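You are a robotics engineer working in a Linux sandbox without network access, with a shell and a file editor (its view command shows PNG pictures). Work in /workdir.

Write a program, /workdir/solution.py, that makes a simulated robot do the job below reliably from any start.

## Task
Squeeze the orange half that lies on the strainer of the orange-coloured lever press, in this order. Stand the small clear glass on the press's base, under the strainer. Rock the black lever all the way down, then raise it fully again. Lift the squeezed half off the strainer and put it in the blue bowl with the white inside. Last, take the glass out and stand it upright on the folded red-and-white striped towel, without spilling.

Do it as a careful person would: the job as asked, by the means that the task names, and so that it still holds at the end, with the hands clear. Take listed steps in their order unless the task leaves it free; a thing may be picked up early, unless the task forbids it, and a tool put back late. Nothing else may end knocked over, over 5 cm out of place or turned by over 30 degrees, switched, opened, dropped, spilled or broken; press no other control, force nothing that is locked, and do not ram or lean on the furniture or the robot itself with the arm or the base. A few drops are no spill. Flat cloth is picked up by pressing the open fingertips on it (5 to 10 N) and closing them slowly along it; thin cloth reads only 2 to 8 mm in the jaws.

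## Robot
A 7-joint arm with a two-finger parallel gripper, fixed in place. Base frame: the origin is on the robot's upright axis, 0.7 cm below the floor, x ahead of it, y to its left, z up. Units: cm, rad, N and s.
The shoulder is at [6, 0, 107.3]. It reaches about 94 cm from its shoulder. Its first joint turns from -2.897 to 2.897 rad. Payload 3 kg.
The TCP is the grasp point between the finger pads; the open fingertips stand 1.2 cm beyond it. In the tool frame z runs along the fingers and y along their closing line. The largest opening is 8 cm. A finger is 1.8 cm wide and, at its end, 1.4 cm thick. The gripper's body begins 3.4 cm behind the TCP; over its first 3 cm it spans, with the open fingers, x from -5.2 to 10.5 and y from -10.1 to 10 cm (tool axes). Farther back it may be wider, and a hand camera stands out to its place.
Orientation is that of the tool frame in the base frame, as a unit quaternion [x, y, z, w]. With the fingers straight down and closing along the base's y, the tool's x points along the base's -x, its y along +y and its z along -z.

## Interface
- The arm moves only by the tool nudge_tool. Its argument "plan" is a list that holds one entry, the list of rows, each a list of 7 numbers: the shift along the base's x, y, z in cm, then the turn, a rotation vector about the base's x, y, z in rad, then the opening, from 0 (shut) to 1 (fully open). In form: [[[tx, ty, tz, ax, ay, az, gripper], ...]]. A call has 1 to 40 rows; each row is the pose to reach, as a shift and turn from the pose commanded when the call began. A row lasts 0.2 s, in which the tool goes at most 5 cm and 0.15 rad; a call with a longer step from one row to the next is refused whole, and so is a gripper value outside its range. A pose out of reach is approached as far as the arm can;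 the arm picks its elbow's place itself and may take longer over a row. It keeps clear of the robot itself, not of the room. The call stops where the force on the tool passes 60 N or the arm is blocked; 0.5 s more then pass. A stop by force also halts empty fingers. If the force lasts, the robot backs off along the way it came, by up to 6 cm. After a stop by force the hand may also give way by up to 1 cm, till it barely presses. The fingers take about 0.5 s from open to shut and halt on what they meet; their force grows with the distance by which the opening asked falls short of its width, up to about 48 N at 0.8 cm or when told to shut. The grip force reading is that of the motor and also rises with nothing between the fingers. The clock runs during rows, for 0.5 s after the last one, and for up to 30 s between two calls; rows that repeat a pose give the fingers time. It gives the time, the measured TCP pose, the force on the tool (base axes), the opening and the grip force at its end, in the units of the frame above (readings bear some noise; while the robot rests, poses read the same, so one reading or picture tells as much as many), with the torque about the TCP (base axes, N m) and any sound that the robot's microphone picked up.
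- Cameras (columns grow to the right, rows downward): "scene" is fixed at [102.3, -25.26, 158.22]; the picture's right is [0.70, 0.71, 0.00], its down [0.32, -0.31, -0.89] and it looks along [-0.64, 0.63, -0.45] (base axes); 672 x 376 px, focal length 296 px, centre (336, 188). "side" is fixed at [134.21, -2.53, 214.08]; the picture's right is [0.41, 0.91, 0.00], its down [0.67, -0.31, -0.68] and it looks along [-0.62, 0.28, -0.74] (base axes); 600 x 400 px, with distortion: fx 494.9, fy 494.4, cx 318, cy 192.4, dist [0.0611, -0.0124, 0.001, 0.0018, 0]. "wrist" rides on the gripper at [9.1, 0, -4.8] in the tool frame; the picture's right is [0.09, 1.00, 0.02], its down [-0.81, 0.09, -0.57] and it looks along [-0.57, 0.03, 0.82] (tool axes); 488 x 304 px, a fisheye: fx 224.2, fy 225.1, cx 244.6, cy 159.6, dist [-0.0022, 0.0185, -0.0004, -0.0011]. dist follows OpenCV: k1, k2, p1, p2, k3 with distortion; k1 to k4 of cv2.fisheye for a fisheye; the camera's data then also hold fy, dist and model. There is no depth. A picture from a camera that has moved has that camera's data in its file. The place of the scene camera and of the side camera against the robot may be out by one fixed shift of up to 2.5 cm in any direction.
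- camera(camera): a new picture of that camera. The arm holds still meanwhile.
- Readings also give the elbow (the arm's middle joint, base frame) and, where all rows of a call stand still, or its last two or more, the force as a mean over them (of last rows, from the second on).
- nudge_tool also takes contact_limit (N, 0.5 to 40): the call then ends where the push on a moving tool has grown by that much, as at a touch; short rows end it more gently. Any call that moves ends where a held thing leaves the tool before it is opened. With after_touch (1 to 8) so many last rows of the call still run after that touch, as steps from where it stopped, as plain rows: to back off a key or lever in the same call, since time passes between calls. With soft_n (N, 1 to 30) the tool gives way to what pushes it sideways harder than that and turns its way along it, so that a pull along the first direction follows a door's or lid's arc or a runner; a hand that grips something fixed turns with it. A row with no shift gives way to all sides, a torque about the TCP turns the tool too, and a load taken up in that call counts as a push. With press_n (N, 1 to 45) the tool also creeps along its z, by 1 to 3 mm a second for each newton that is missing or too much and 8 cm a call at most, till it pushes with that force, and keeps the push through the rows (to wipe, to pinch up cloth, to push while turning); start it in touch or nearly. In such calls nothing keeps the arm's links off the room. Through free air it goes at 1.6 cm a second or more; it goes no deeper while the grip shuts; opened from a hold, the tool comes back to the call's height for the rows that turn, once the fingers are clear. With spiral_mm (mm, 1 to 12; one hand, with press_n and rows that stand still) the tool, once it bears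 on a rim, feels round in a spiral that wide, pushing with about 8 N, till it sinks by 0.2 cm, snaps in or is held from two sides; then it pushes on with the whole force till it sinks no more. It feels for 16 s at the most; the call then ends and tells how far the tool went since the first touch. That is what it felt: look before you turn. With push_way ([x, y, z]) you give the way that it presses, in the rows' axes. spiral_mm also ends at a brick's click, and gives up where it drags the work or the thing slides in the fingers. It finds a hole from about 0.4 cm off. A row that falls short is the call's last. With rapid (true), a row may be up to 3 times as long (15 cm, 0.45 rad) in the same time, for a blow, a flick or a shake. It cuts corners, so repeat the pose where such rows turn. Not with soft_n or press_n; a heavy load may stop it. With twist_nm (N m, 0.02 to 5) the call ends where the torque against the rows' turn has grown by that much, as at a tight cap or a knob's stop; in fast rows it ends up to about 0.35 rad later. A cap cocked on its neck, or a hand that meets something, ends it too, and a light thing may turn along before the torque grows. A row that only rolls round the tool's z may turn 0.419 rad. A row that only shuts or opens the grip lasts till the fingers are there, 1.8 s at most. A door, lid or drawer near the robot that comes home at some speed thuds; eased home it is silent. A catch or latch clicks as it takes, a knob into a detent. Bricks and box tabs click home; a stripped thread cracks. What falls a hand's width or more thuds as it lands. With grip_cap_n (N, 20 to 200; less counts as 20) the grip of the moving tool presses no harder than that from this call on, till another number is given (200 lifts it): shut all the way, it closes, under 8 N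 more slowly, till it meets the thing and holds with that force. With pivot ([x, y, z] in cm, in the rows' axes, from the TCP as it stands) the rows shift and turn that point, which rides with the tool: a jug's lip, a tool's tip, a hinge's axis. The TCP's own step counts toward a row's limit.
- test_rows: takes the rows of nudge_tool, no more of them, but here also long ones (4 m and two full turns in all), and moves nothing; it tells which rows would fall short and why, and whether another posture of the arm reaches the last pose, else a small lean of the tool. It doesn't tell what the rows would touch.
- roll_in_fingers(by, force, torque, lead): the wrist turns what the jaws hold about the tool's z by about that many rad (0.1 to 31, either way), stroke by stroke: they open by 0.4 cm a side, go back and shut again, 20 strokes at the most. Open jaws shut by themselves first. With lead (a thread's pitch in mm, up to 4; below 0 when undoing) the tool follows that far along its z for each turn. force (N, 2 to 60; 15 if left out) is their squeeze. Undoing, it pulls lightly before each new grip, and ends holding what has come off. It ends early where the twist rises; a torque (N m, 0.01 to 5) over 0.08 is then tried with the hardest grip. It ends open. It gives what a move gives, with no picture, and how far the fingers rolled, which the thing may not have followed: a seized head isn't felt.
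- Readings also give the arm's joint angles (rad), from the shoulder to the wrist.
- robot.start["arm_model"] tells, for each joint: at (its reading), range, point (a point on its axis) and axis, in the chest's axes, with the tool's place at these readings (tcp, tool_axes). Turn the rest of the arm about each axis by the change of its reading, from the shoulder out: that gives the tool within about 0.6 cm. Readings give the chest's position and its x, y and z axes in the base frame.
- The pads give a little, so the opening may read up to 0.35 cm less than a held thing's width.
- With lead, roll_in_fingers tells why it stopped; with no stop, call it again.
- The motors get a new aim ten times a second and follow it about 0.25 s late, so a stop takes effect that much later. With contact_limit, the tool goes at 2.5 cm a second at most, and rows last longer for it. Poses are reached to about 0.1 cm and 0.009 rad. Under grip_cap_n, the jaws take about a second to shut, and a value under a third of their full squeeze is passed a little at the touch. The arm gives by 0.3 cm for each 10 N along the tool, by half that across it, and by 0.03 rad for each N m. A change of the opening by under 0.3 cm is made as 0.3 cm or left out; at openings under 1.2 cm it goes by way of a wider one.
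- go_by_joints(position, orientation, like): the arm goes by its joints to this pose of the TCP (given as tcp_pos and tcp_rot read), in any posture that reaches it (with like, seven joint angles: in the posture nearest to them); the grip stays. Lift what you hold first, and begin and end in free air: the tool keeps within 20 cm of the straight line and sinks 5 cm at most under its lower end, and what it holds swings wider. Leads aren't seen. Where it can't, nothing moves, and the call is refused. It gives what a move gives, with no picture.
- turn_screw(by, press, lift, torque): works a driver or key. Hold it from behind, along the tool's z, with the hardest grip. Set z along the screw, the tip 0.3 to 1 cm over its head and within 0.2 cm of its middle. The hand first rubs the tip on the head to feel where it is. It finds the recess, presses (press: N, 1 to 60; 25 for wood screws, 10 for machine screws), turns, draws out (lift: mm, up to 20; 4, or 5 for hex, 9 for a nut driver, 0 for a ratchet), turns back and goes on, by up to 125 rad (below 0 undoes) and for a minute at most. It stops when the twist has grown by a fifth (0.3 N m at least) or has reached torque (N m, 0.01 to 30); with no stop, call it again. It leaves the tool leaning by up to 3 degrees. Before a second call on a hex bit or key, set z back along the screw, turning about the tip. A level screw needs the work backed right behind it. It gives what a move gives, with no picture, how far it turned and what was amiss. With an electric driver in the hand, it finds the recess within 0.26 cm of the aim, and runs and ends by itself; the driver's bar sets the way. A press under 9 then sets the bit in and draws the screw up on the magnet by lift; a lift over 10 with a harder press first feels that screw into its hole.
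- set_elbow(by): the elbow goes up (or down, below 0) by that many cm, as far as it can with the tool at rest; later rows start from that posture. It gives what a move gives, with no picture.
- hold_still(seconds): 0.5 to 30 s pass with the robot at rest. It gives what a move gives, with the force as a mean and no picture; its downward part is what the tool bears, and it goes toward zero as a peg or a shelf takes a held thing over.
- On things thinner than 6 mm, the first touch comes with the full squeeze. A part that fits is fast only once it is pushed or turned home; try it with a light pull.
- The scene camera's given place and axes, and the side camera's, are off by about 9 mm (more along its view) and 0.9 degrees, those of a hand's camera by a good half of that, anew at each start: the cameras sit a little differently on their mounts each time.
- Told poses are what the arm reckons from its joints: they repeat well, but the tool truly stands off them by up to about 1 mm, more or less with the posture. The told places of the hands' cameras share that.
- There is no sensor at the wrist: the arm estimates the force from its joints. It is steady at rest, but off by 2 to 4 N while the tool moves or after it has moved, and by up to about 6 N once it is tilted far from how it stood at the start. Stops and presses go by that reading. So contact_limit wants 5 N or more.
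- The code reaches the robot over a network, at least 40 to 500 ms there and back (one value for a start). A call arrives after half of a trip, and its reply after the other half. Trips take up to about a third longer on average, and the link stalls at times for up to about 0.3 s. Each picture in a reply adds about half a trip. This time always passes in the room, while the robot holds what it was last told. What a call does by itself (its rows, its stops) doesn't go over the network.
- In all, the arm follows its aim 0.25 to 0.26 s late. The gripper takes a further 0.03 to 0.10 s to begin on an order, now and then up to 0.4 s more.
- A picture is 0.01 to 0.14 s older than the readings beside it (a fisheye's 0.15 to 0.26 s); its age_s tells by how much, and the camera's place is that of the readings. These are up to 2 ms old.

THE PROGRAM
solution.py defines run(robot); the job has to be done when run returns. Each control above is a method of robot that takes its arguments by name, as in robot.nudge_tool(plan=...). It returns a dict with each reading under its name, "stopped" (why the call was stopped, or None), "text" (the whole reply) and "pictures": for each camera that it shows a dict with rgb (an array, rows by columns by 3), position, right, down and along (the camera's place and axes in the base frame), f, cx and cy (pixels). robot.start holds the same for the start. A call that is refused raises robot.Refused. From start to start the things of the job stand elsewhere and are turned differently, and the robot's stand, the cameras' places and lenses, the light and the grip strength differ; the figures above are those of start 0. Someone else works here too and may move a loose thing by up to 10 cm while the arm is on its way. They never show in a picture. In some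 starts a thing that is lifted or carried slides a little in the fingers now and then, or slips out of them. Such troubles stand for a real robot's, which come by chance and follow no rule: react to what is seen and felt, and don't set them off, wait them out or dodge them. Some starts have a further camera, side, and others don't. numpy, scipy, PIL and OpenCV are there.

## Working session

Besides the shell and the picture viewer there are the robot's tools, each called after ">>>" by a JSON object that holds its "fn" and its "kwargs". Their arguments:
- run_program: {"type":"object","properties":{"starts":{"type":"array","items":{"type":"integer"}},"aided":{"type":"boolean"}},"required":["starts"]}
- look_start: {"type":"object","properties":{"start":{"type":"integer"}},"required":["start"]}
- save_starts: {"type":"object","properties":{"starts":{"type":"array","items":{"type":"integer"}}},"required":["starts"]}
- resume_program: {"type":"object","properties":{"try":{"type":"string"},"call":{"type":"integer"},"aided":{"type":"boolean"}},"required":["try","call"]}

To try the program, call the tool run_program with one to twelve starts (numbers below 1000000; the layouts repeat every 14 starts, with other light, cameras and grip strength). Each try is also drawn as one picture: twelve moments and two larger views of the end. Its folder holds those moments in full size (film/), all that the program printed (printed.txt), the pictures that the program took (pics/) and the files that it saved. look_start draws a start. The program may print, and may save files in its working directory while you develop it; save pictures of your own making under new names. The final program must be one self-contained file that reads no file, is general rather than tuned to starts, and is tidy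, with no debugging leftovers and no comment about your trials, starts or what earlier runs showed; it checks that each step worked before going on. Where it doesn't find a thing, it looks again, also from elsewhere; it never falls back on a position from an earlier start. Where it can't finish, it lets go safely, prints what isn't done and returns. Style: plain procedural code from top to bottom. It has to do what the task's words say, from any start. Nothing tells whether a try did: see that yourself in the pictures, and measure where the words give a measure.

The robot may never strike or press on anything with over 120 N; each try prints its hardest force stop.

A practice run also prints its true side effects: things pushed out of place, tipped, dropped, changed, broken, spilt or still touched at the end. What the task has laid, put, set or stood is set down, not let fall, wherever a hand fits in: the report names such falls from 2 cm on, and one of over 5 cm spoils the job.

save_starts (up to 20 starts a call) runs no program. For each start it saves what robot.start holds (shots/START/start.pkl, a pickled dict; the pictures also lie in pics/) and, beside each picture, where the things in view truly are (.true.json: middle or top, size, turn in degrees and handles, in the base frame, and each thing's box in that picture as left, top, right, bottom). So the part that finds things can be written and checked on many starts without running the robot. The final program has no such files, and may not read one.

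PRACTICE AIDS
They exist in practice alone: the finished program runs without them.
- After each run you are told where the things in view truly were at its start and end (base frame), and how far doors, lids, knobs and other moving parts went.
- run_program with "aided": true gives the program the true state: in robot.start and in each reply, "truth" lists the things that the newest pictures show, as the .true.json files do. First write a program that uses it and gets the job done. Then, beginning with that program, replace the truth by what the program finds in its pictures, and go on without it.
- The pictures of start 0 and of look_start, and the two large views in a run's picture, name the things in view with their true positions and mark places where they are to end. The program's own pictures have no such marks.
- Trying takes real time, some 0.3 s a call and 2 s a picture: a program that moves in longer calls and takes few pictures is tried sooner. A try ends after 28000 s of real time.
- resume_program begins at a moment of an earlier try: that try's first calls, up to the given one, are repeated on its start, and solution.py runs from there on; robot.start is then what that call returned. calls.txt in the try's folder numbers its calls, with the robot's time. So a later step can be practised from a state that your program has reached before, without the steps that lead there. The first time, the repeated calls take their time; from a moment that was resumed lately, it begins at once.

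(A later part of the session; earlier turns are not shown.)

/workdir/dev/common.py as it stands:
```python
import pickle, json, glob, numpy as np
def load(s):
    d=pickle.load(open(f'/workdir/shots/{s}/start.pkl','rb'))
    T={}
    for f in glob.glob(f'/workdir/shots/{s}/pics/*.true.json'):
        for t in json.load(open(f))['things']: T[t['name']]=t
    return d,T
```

View /workdir/dev/m_scene0.png

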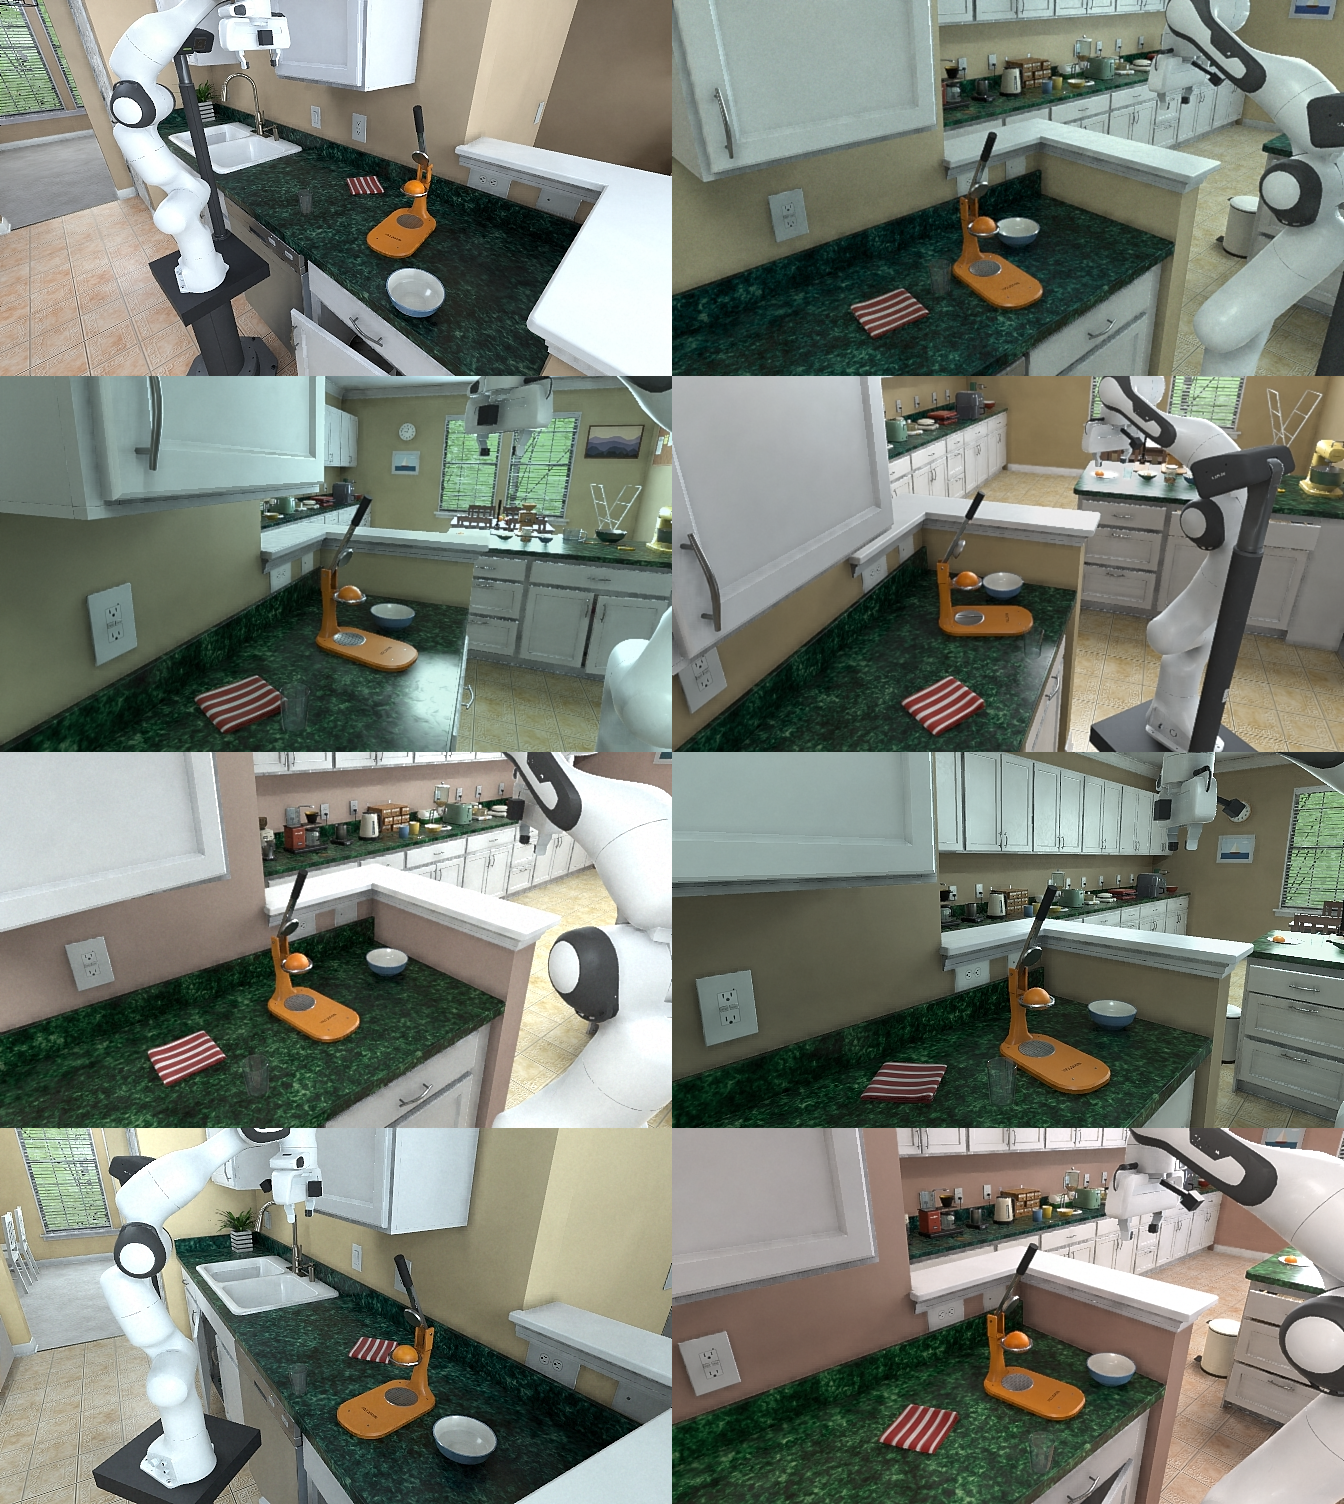

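View /workdir/dev/m_scene1.png

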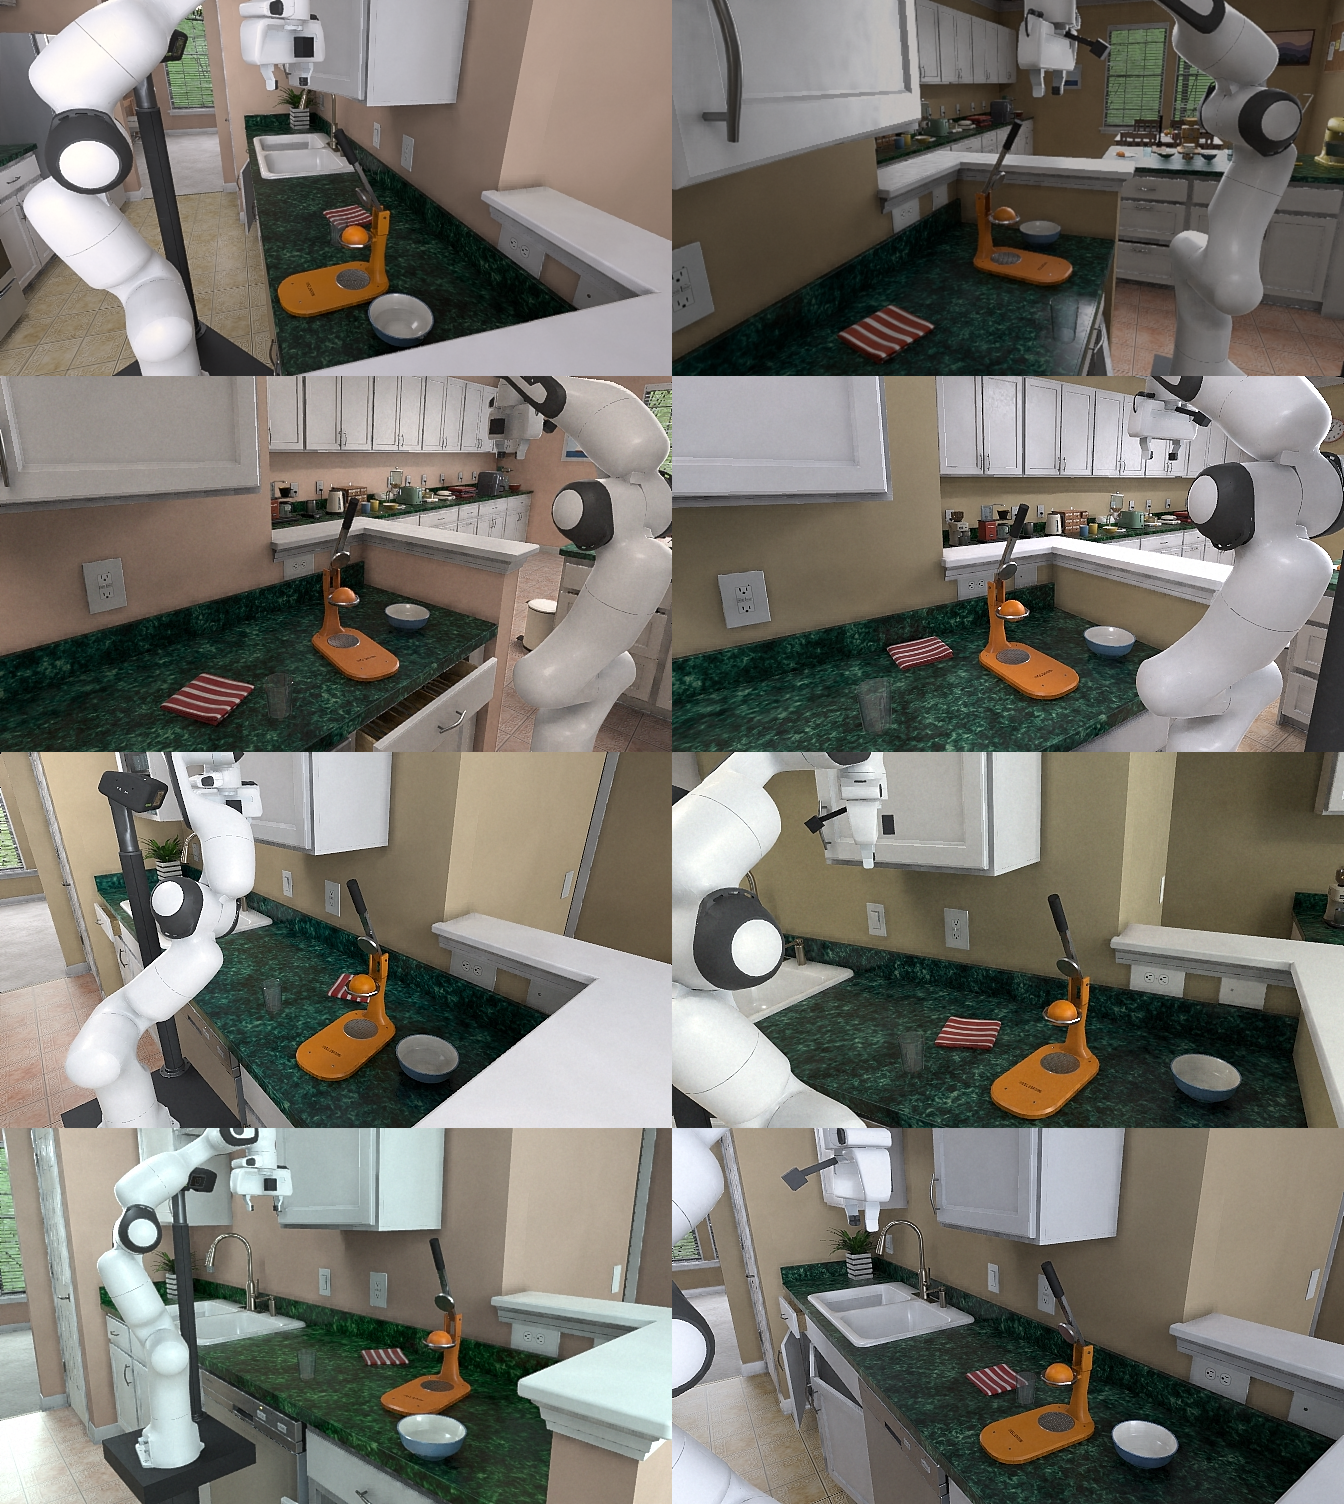

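View /workdir/dev/m_side0.png

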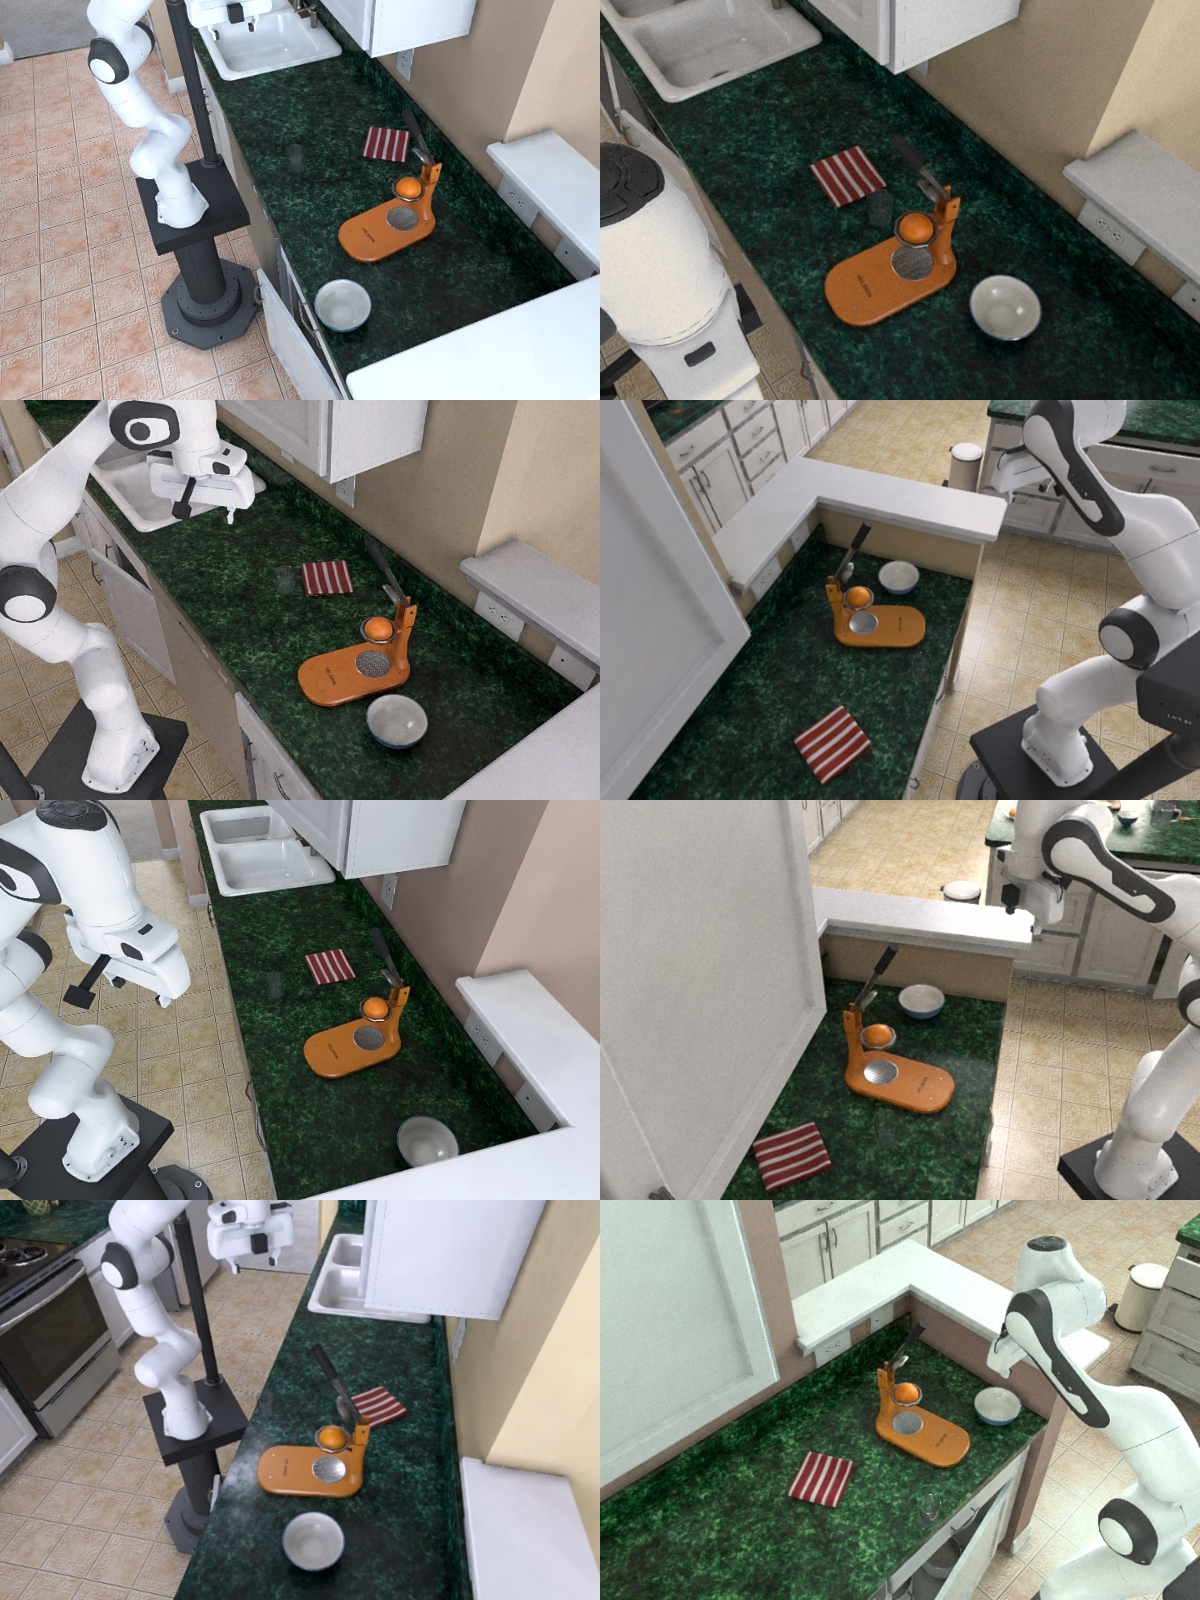

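View /workdir/dev/m_wrist0.png

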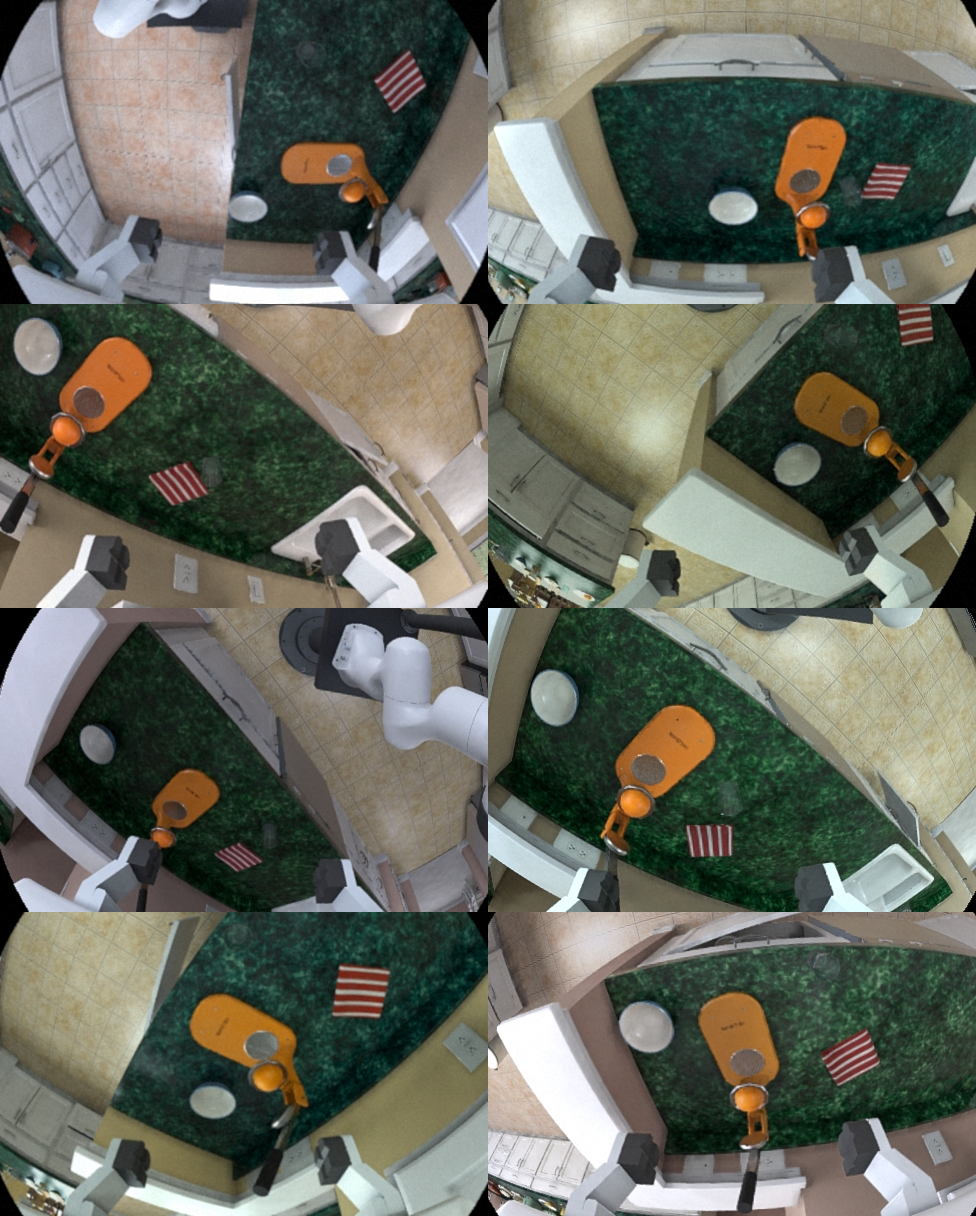

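```bash
cd /workdir; python3 -c "
from PIL import Image
crops=[(13,'scene',(110,0,260,130)),(15,'scene',(100,0,250,130)),(9,'scene',(320,0,470,130)),(2,'scene',(290,110,440,300)),(8,'scene',(260,120,410,320)),(5,'scene',(310,125,460,345))]
M=Image.new('RGB',(1500,1170))
for i,(s,c,b) in enumerate(crops):
    im=Image.open(f'shots/{s}/pics/000_{c}.png').crop(b)
    im=im.resize((500,int(im.size[1]*500/150)),Image.LANCZOS)
    M.paste(im,((i%3)*500,(i//3)*435))
M.save('dev/z.png')
"
```

```text
(no output)
```

View /workdir/dev/z.png

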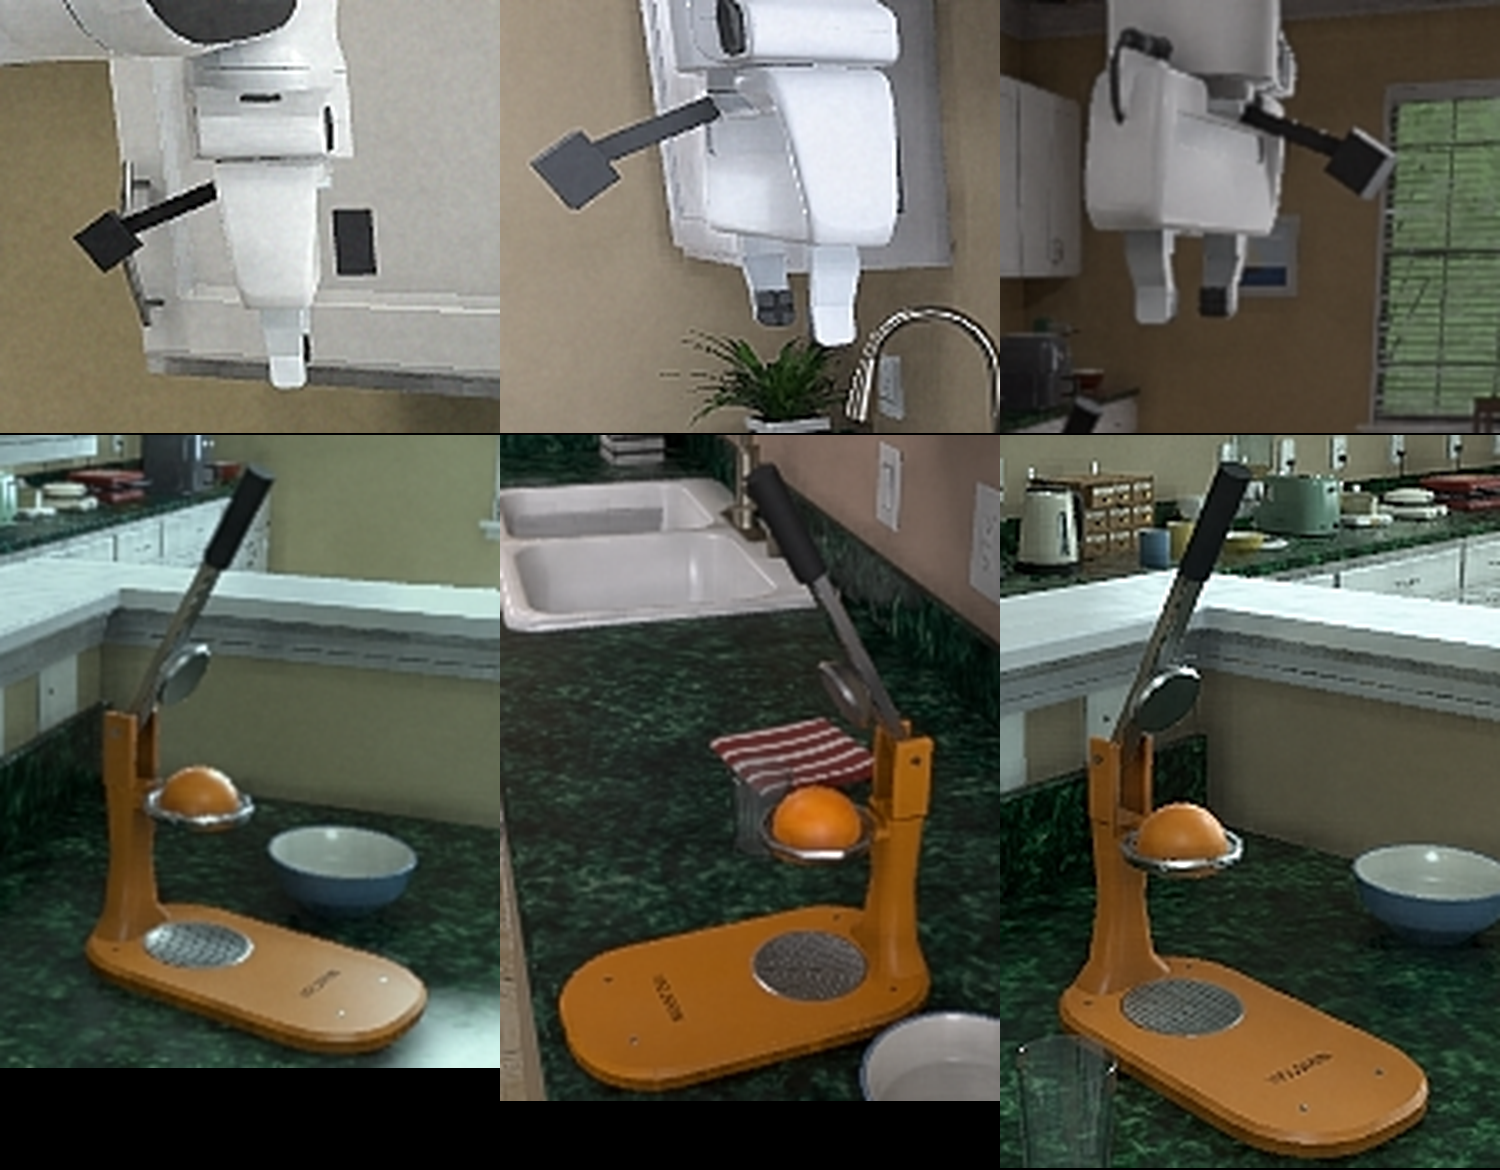

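```bash
cd /workdir; cat >> dev/common.py <<'E'
import cv2
def project(p,P):
    P=np.asarray(P,float); d=P-p['position']
    x=d@p['right']; y=d@p['down']; z=d@p['along']
    k=p.get('dist'); m=p.get('model'); fy=p.get('fy',p['f'])
    if m=='fisheye':
        r=np.hypot(x,y)+1e-9; th=np.arctan2(r,z); t2=th*th
        s=th*(1+t2*(k[0]+t2*(k[1]+t2*(k[2]+t2*k[3]))))/r
        a,b=x*s,y*s; ok=th<1.35
    else:
        zz=np.maximum(z,1e-3); a,b=x/zz,y/zz; ok=(z>1)&(a*a+b*b<2.5)
        if k is not None:
            r2=np.minimum(a*a+b*b,2.5); s=1+r2*(k[0]+r2*(k[1]+r2*k[4]))
            a,b=a*s+2*k[2]*a*b+k[3]*(r2+2*a*a), b*s+k[2]*(r2+2*b*b)+2*k[3]*a*b
    uv=np.stack([p['cx']+p['f']*a,p['cy']+fy*b],-1)
    uv[~ok]=-1e4
    return uv
def ray(p,uv):
    uv=np.asarray(uv,float); fy=p.get('fy',p['f'])
    a=(uv[...,0]-p['cx'])/p['f']; b=(uv[...,1]-p['cy'])/fy
    k=p.get('dist'); m=p.get('model')
    if m=='fisheye':
        r=np.hypot(a,b)+1e-9; th=r.copy()
        for _ in range(8):
            t2=th*th; th=r/(1+t2*(k[0]+t2*(k[1]+t2*(k[2]+t2*k[3]))))
        x,y,z=a/r*np.sin(th),b/r*np.sin(th),np.cos(th)
    else:
        x,y=a,b
        if k is not None:
            for _ in range(8):
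                r2=x*x+y*y; s=1+r2*(k[0]+r2*(k[1]+r2*k[4]))
                x,y=(a-2*k[2]*x*y-k[3]*(r2+2*x*x))/s,(b-k[2]*(r2+2*y*y)-2*k[3]*x*y)/s
        z=np.ones_like(x)
    d=x[...,None]*p['right']+y[...,None]*p['down']+z[...,None]*p['along']
    return d/np.linalg.norm(d,axis=-1,keepdims=True)
def onplane(p,uv,z):
    d=ray(p,uv); return p['position']+d*((z-p['position'][2])/d[...,2])[...,None]
def topview(p,z,c,ang,hw,hh,res):
    u=np.array([np.cos(ang),np.sin(ang),0]); v=np.array([-np.sin(ang),np.cos(ang),0])
    X,Y=np.meshgrid(np.arange(-hw,hw,res),np.arange(hh,-hh,-res))
    P=np.array([c[0],c[1],z])+X[...,None]*u+Y[...,None]*v
    uv=project(p,P).astype(np.float32)-0.5
    return cv2.remap(p['rgb'],uv[...,0],uv[...,1],cv2.INTER_LINEAR)
def save(name,img): cv2.imwrite(name,np.ascontiguousarray(img[...,::-1]) if img.ndim==3 else img)
def tile(ims,n):
    h=max(i.shape[0] for i in ims); w=max(i.shape[1] for i in ims)
    M=np.zeros((h*((len(ims)+n-1)//n),w*n,3),np.uint8)
    for k,i in enumerate(ims):
        if i.ndim==2: i=np.dstack([i]*3)
        M[k//n*h:k//n*h+i.shape[0],k%n*w:k%n*w+i.shape[1]]=i
    return M
E
cat > dev/t1.py <<'E'
from common import *
ims=[]
for s in range(14):
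    d,T=load(s); st=T['citrus press stand']; z=st['top'][2]-2; ang=np.radians(st['yaw'])
    im=topview(d['pictures']['wrist'],z,st['top'],ang,100,85,0.5)
    def px(P):
        q=np.array(P[:2])-st['top'][:2]; a=q@[np.cos(ang),np.sin(ang)]; b=q@[-np.sin(ang),np.cos(ang)]
        return (int((a+100)*2),int((85-b)*2)),(round(a),round(b))
    cv2.circle(im,px([6,0])[0],12,(255,0,0),2); cv2.circle(im,px(T['juice glass']['centre'])[0],7,(255,255,0),1)
    cv2.line(im,px([6,0])[0],px([26,0])[0],(255,0,0),2)
    cv2.putText(im,str(s),(5,20),0,0.7,(255,255,0),2)
    print(s,'robot',px([6,0])[1],[(n[:6],px(T[n]['centre'])[1],round(np.hypot(T[n]['centre'][0]-6,T[n]['centre'][1]))) for n in ['juice glass','cereal bowl','folded tea towel','orange half']])
    ims.append(im)
save('/workdir/dev/z.png',tile(ims,4))
E
cd dev; python3 t1.py
```

```text
0 robot (-55, -55) [('juice ', (-38, -17), 42), ('cereal', (18, -33), 76), ('folded', (-32, 17), 76), ('orange', (0, 0), 79)]
1 robot (20, -68) [('juice ', (-15, 0), 77), ('cereal', (21, 10), 79), ('folded', (-32, -1), 85), ('orange', (0, 0), 71)]
2 robot (-12, -69) [('juice ', (-39, -12), 63), ('cereal', (21, -4), 73), ('folded', (-40, 3), 77), ('orange', (0, 0), 70)]
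3 robot (-30, -60) [('juice ', (-18, -20), 42), ('cereal', (19, -12), 69), ('folded', (-40, 5), 66), ('orange', (0, 0), 68)]
4 robot (-12, -81) [('juice ', (-31, -19), 64), ('cereal', (37, -6), 89), ('folded', (-37, 5), 89), ('orange', (0, 0), 82)]
5 robot (5, -69) [('juice ', (-20, -11), 63), ('cereal', (32, 0), 74), ('folded', (-33, 9), 87), ('orange', (0, 0), 70)]
6 robot (-32, -54) [('juice ', (-23, -21), 34), ('cereal', (24, -3), 76), ('folded', (-29, 15), 70), ('orange', (0, 0), 63)]
7 robot (-26, -65) [('juice ', (-25, -23), 42), ('cereal', (20, -22), 63), ('folded', (-31, 10), 75), ('orange', (0, 0), 70)]
8 robot (11, -47) [('juice ', (-22, 4), 61), ('cereal', (21, 3), 51), ('folded', (-40, 16), 81), ('orange', (0, 0), 49)]
9 robot (-12, -57) [('juice ', (-27, -30), 31), ('cereal', (21, -2), 64), ('folded', (-45, 7), 72), ('orange', (0, 0), 59)]
10 robot (19, -58) [('juice ', (-29, -22), 60), ('cereal', (26, 2), 60), ('folded', (-42, -8), 79), ('orange', (0, 0), 61)]
11 robot (4, -51) [('juice ', (-40, -4), 64), ('cereal', (26, -13), 43), ('folded', (-19, 22), 76), ('orange', (0, 0), 51)]
12 robot (-28, -53) [('juice ', (-29, -7), 46), ('cereal', (21, -2), 71), ('folded', (-17, 20), 73), ('orange', (0, 0), 60)]
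13 robot (-11, -60) [('juice ', (-29, -23), 42), ('cereal', (31, 12), 84), ('folded', (-30, -1), 63), ('orange', (0, 0), 61)]
```

View /workdir/dev/z.png

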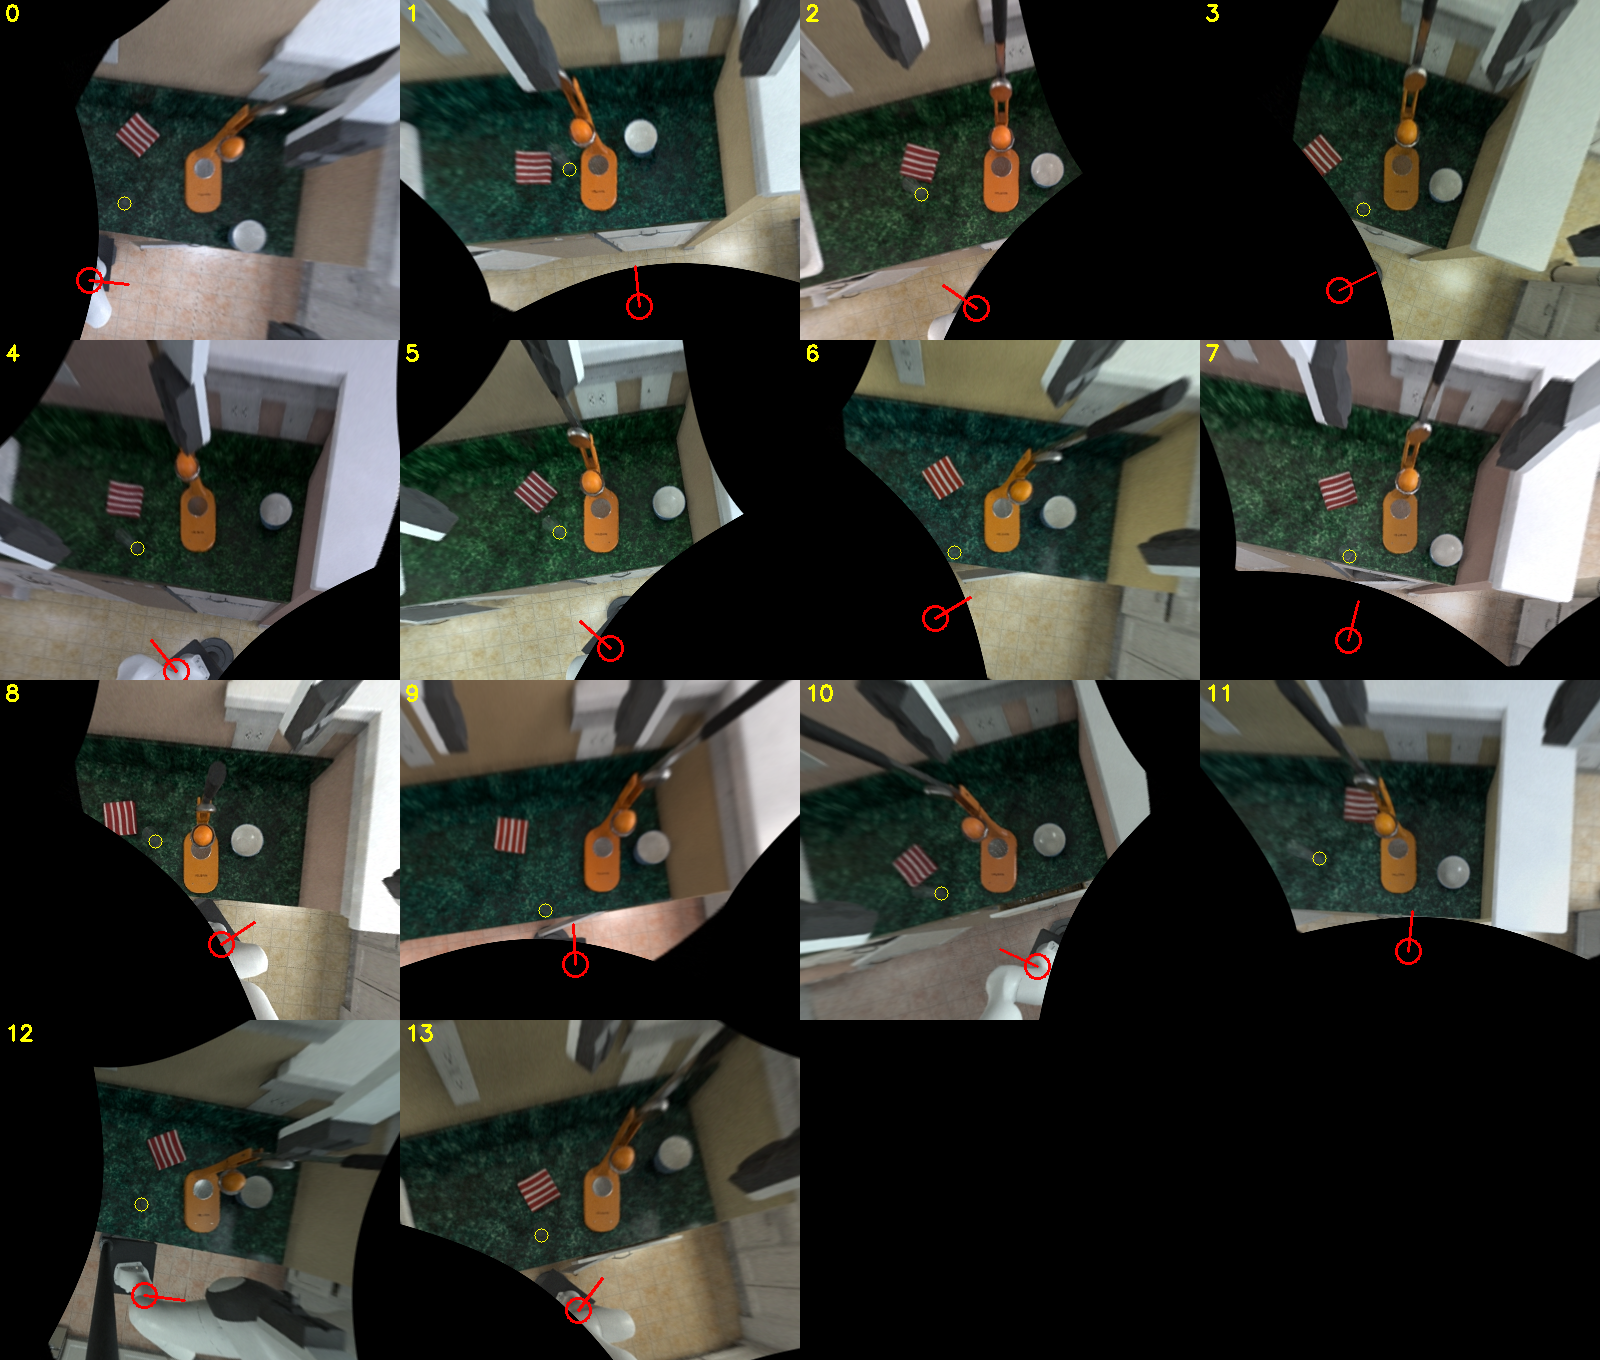

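```bash
cd /workdir/dev; cat > t2.py <<'E'
from common import *
from scipy.spatial.transform import Rotation as Rot
np.set_printoptions(precision=3,suppress=True,linewidth=160)
def zero(m):
    P=np.array(m['point'],float);A=np.array(m['axis'],float);A/=np.linalg.norm(A,axis=1)[:,None];t=np.array(m['tcp']);R=np.array(m['tool_axes']).T
    for i in range(7):
        r=Rot.from_rotvec(-A[i]*m['at'][i]).as_matrix(); p=P[i].copy()
        P[i+1:]=(P[i+1:]-p)@r.T+p; A[i+1:]=A[i+1:]@r.T; t=r@(t-p)+p; R=r@R
    return P,A,t,R
for s in [0,12]:
    d,T=load(s); P,A,t,R=zero(d['arm_model']); print(np.c_[P,A],t,R,sep='\n')
for s in range(20):
    d,T=load(s); w=d['pictures']['wrist']; R=Rot.from_quat(d['tcp_rot']).as_matrix()
    print(s,R.T@(w['position']-d['tcp_pos']),R.T@w['along'],R.T@w['right'],w['f'],w['cx'],w['cy'],d['opening'],d['pictures']['scene']['f'])
E
python3 t2.py
```

```text
[[ 6.     0.     0.     0.     0.     1.   ]
 [ 6.     0.     0.     0.     1.     0.   ]
 [ 5.993  0.001 31.599 -0.    -0.     1.   ]
 [14.25  -0.003 31.601  0.     1.    -0.   ]
 [ 5.992  0.004 69.998 -0.    -0.     1.   ]
 [ 5.992  0.004 69.998  0.     1.    -0.   ]
 [-2.81  -0.006 80.7   -0.     0.     1.   ]]
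[-2.811 -0.    90.7  ]
[[ 1. -0. -0.]
 [ 0.  1.  0.]
 [ 0. -0.  1.]]
[[ 6.     0.     0.     0.     0.     1.   ]
 [ 6.     0.     0.     0.     1.     0.   ]
 [ 6.003  0.001 31.596  0.    -0.     1.   ]
 [14.251  0.003 31.602  0.     1.     0.   ]
 [ 6.016  0.005 70.007  0.    -0.     1.   ]
 [ 6.016  0.005 70.007 -0.     1.     0.   ]
 [-2.781 -0.003 80.709  0.    -0.     1.   ]]
[-2.774 -0.001 90.709]
[[ 1.  0.  0.]
 [-0.  1. -0.]
 [-0.  0.  1.]]
0 [ 9.14   0.05  -4.868] [-0.575  0.032  0.817] [0.09  0.996 0.024] 224.2 244.6 159.6 8.02 296.3
1 [ 8.27   0.318 -4.429] [-0.566 -0.015  0.824] [0.005 1.    0.022] 268.1 240.3 147.2 8.01 516.5
2 [ 8.78   0.261 -4.691] [-0.626  0.043  0.778] [-0.029  0.996 -0.078] 249.7 231.9 150.9 8.0 389.8
3 [ 8.999 -0.568 -4.59 ] [-0.51  -0.025  0.86 ] [-0.092  0.995 -0.025] 230.6 236.1 142.9 8.01 481.9
4 [ 9.03  0.56 -4.96] [-0.549  0.002  0.836] [0.088 0.995 0.055] 238.7 252.6 160.3 8.0 439.9
5 [ 9.291  0.431 -4.54 ] [-0.491  0.011  0.871] [-0.035  0.999 -0.032] 256.3 235.5 148.2 8.0 411.4
6 [ 8.77   0.511 -4.341] [-0.602  0.035  0.798] [ 0.003  0.999 -0.041] 238.9 245.4 152.5 8.0 390.9
7 [ 8.84  0.45 -4.71] [-0.599 -0.069  0.798] [-0.095  0.995  0.015] 256.3 246.0 148.8 8.01 423.8
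8 [ 8.76  0.5  -4.77] [-0.564  0.038  0.825] [0.096 0.995 0.02 ] 234.6 242.6 153.6 8.01 348.6
9 [ 9.33   0.639 -4.737] [-0.511  0.046  0.858] [-0.027  0.997 -0.07 ] 227.6 251.1 149.4 8.0 404.4
10 [ 9.28 -0.22 -4.78] [-0.613  0.057  0.788] [-0.022  0.996 -0.09 ] 234.4 244.2 145.8 7.99 413.3
11 [ 9.01  -0.008 -4.62 ] [-0.629 -0.005  0.777] [0.017 1.    0.02 ] 241.3 251.6 152.4 8.01 366.4
12 [ 9.22   0.02  -4.862] [-0.521 -0.021  0.853] [-0.039  0.999  0.001] 255.0 256.7 156.0 7.99 377.6
13 [ 9.219  0.279 -4.832] [-0.517  0.035  0.855] [ 0.058  0.998 -0.006] 231.0 249.1 150.2 8.0 463.6
14 [ 8.34   0.429 -4.519] [-0.548 -0.012  0.837] [-0.077  0.996 -0.036] 244.3 243.6 161.0 7.99 467.5
15 [ 8.928 -0.408 -4.612] [-0.496  0.056  0.866] [-0.032  0.996 -0.083] 253.2 234.1 150.9 7.99 414.3
16 [ 9.381  0.351 -4.79 ] [-0.602 -0.005  0.798] [0.006 1.    0.011] 229.8 250.4 154.0 8.0 412.8
17 [ 8.699 -0.349 -4.472] [-0.489 -0.003  0.872] [0.047 0.998 0.03 ] 236.8 241.6 154.3 8.01 375.4
18 [ 8.81  0.07 -4.8 ] [-0.535 -0.003  0.845] [-0.064  0.997 -0.037] 247.7 240.6 156.4 8.0 423.3
19 [ 8.78  0.32 -4.77] [-0.544  0.05   0.838] [ 0.085  0.996 -0.004] 230.7 242.7 158.2 7.99 425.7
```

```bash
cd /workdir/dev; cat > kin.py <<'E'
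import numpy as np
from scipy.spatial.transform import Rotation as Rot
PT=np.array([[6,0,0],[6,0,0],[6,0,31.6],[14.25,0,31.6],[6,0,70],[6,0,70],[-2.8,0,80.7]],float)+[0,0,107.3]
AX=np.array([[0,0,1],[0,1,0],[0,0,1],[0,1,0],[0,0,1],[0,1,0],[0,0,1]],float)
TCP0=np.array([-2.8,0,90.7+107.3])
LO,HI=np.array([[-2.86234, 2.86234], [-1.72788, 1.72788], [-2.86234, 2.86234], [0.10472, 3.03687], [-2.86234, 2.86234], [-0.57596, 3.12414], [-3.64774, 2.07694]]).T
KK=[np.cross(np.eye(3),a) for a in AX]
def frames(q):
    R=np.eye(3);t=np.zeros(3);out=[]
    for i in range(7):
        K=KK[i]; r=np.eye(3)+np.sin(q[i])*K+(1-np.cos(q[i]))*K@K
        t=t+R@(PT[i]-r@PT[i]); R=R@r; out.append((R,t))
    return out
def fk(q):
    R,t=frames(q)[-1]; return R@TCP0+t,R
def jac(q):
    F=frames(q); R,t=F[-1]; p=R@TCP0+t
    A=np.array([F[i][0]@AX[i] for i in range(7)]); P=np.array([F[i][0]@PT[i]+F[i][1] for i in range(7)])
    return p,R,np.r_[np.cross(A,p-P).T/30,A.T],P
def ik(p,R,q,n=100):
    q=np.array(q,float)
    for _ in range(n):
        p0,R0,J,P=jac(q); e=np.r_[(p-p0)/30,Rot.from_matrix(R@R0.T).as_rotvec()]
        if np.linalg.norm(e)<1e-4: break
        dq=J.T@np.linalg.solve(J@J.T+1e-3*np.eye(6),e); dq*=min(1,0.3/np.abs(dq).max())
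        q=np.clip(q+dq,LO,HI)
    return q,np.linalg.norm(e)
def aim(yaw,pitch,camup=False):
    z=np.array([np.cos(yaw)*np.cos(pitch),np.sin(yaw)*np.cos(pitch),-np.sin(pitch)])
    y=np.array([-np.sin(yaw),np.cos(yaw),0])*(-1 if camup else 1)
    return np.c_[np.cross(y,z),y,z]
E
cat > rig.py <<'E'
import pickle, numpy as np
from kin import *
np.set_printoptions(precision=2,suppress=True,linewidth=200)
class Rig:
    def __init__(s,robot):
        s.r=robot; s.last=robot.start; s.log=[('start',{},robot.start)]; s.g=min(1,robot.start['opening']/8); s.sync(); s.T={}; s.tr(robot.start)
    def tr(s,d):
        for t in d.get('truth') or []: s.T[t['name']]=t
    def sync(s):
        s.p=np.array(s.last['tcp_pos'],float); s.R=Rot.from_quat(s.last['tcp_rot']).as_matrix()
    def call(s,name,**k):
        d=getattr(s.r,name)(**k); s.log.append((name,k,d)); s.tr(d)
        if 'tcp_pos' in d: s.last=d
        return d
    def show(s,tag=''):
        d=s.last; print(len(s.log)-1,tag,'t',d['t'],'p',d['tcp_pos'],'F',d['ft_force'],'M',d['torque'],'o',d['opening'],d['grasp_force'],'q',d['joint angles'],d['stopped'] or '')
    def path(s,poses,g=None,**k):
        if g is not None: s.g=g
        for i in range(0,len(poses),40):
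            ch=poses[i:i+40]
            rows=[[*map(float,p-s.p),*map(float,Rot.from_matrix(R@s.R.T).as_rotvec()),float(s.g)] for p,R in ch]
            d=s.call('nudge_tool',plan=[rows],**k)
            s.p,s.R=ch[-1]
            if d['stopped']: s.sync(); break
        return d
    def move(s,p,R=None,v=3.,w=.12,g=None,hold=0,**k):
        p=np.array(p,float); R=s.R if R is None else R
        rv=Rot.from_matrix(R@s.R.T).as_rotvec(); n=int(max(1,np.ceil(max(np.linalg.norm(p-s.p)/v,np.linalg.norm(rv)/w))))
        return s.path([(s.p+(p-s.p)*a,Rot.from_rotvec(rv*a).as_matrix()@s.R) for a in list(np.arange(1,n+1)/n)+[1]*hold],g,**k)
    def joints(s,p,R,like=None):
        k={} if like is None else {'like':[float(x) for x in like]}
        d=s.call('go_by_joints',position=[float(x) for x in p],orientation=[float(x) for x in Rot.from_matrix(R).as_quat()],**k); s.sync(); return d
    def cam(s,c): return s.call('camera',camera=c)
    def dump(s): pickle.dump(s.log,open('log.pkl','wb'))
E
cat > /workdir/solution.py <<'E'
import sys,os
sys.path.insert(0,'/workdir/dev')
from rig import *
def run(robot):
    print(os.getcwd(), [m for m in dir(robot) if m[0]!='_'])
    r=Rig(robot)
    try:
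        st=r.T['citrus press stand']; S=np.array(st['top']); a=np.radians(st['yaw'])+np.pi/2
        v=np.array([np.cos(a),np.sin(a),0]); u=np.array([v[1],-v[0],0]); Z=np.array([0,0,1.])
        d=r.move(S-22*v+45*Z,aim(a,np.radians(90))); r.show(); print(d['text'],list(d['pictures']))
        d=r.cam('wrist'); print(d['text'],list(d))
        for du,dv,dz,dy,pit in [(0,-18,25,0,90),(0,-22,14,0,70),(-18,-14,14,-45,70),(-25,0,25,-80,70),(-25,0,25,-30,100),(-15,-15,20,30,95),(-15,-22,14,30,80)]:
            d=r.move(S+du*u+dv*v+dz*Z,aim(a+np.radians(dy),np.radians(pit))); r.show()
            if 'wrist' not in d['pictures']: r.cam('wrist')
    finally: r.dump()
E
```

```text
(no output)
```

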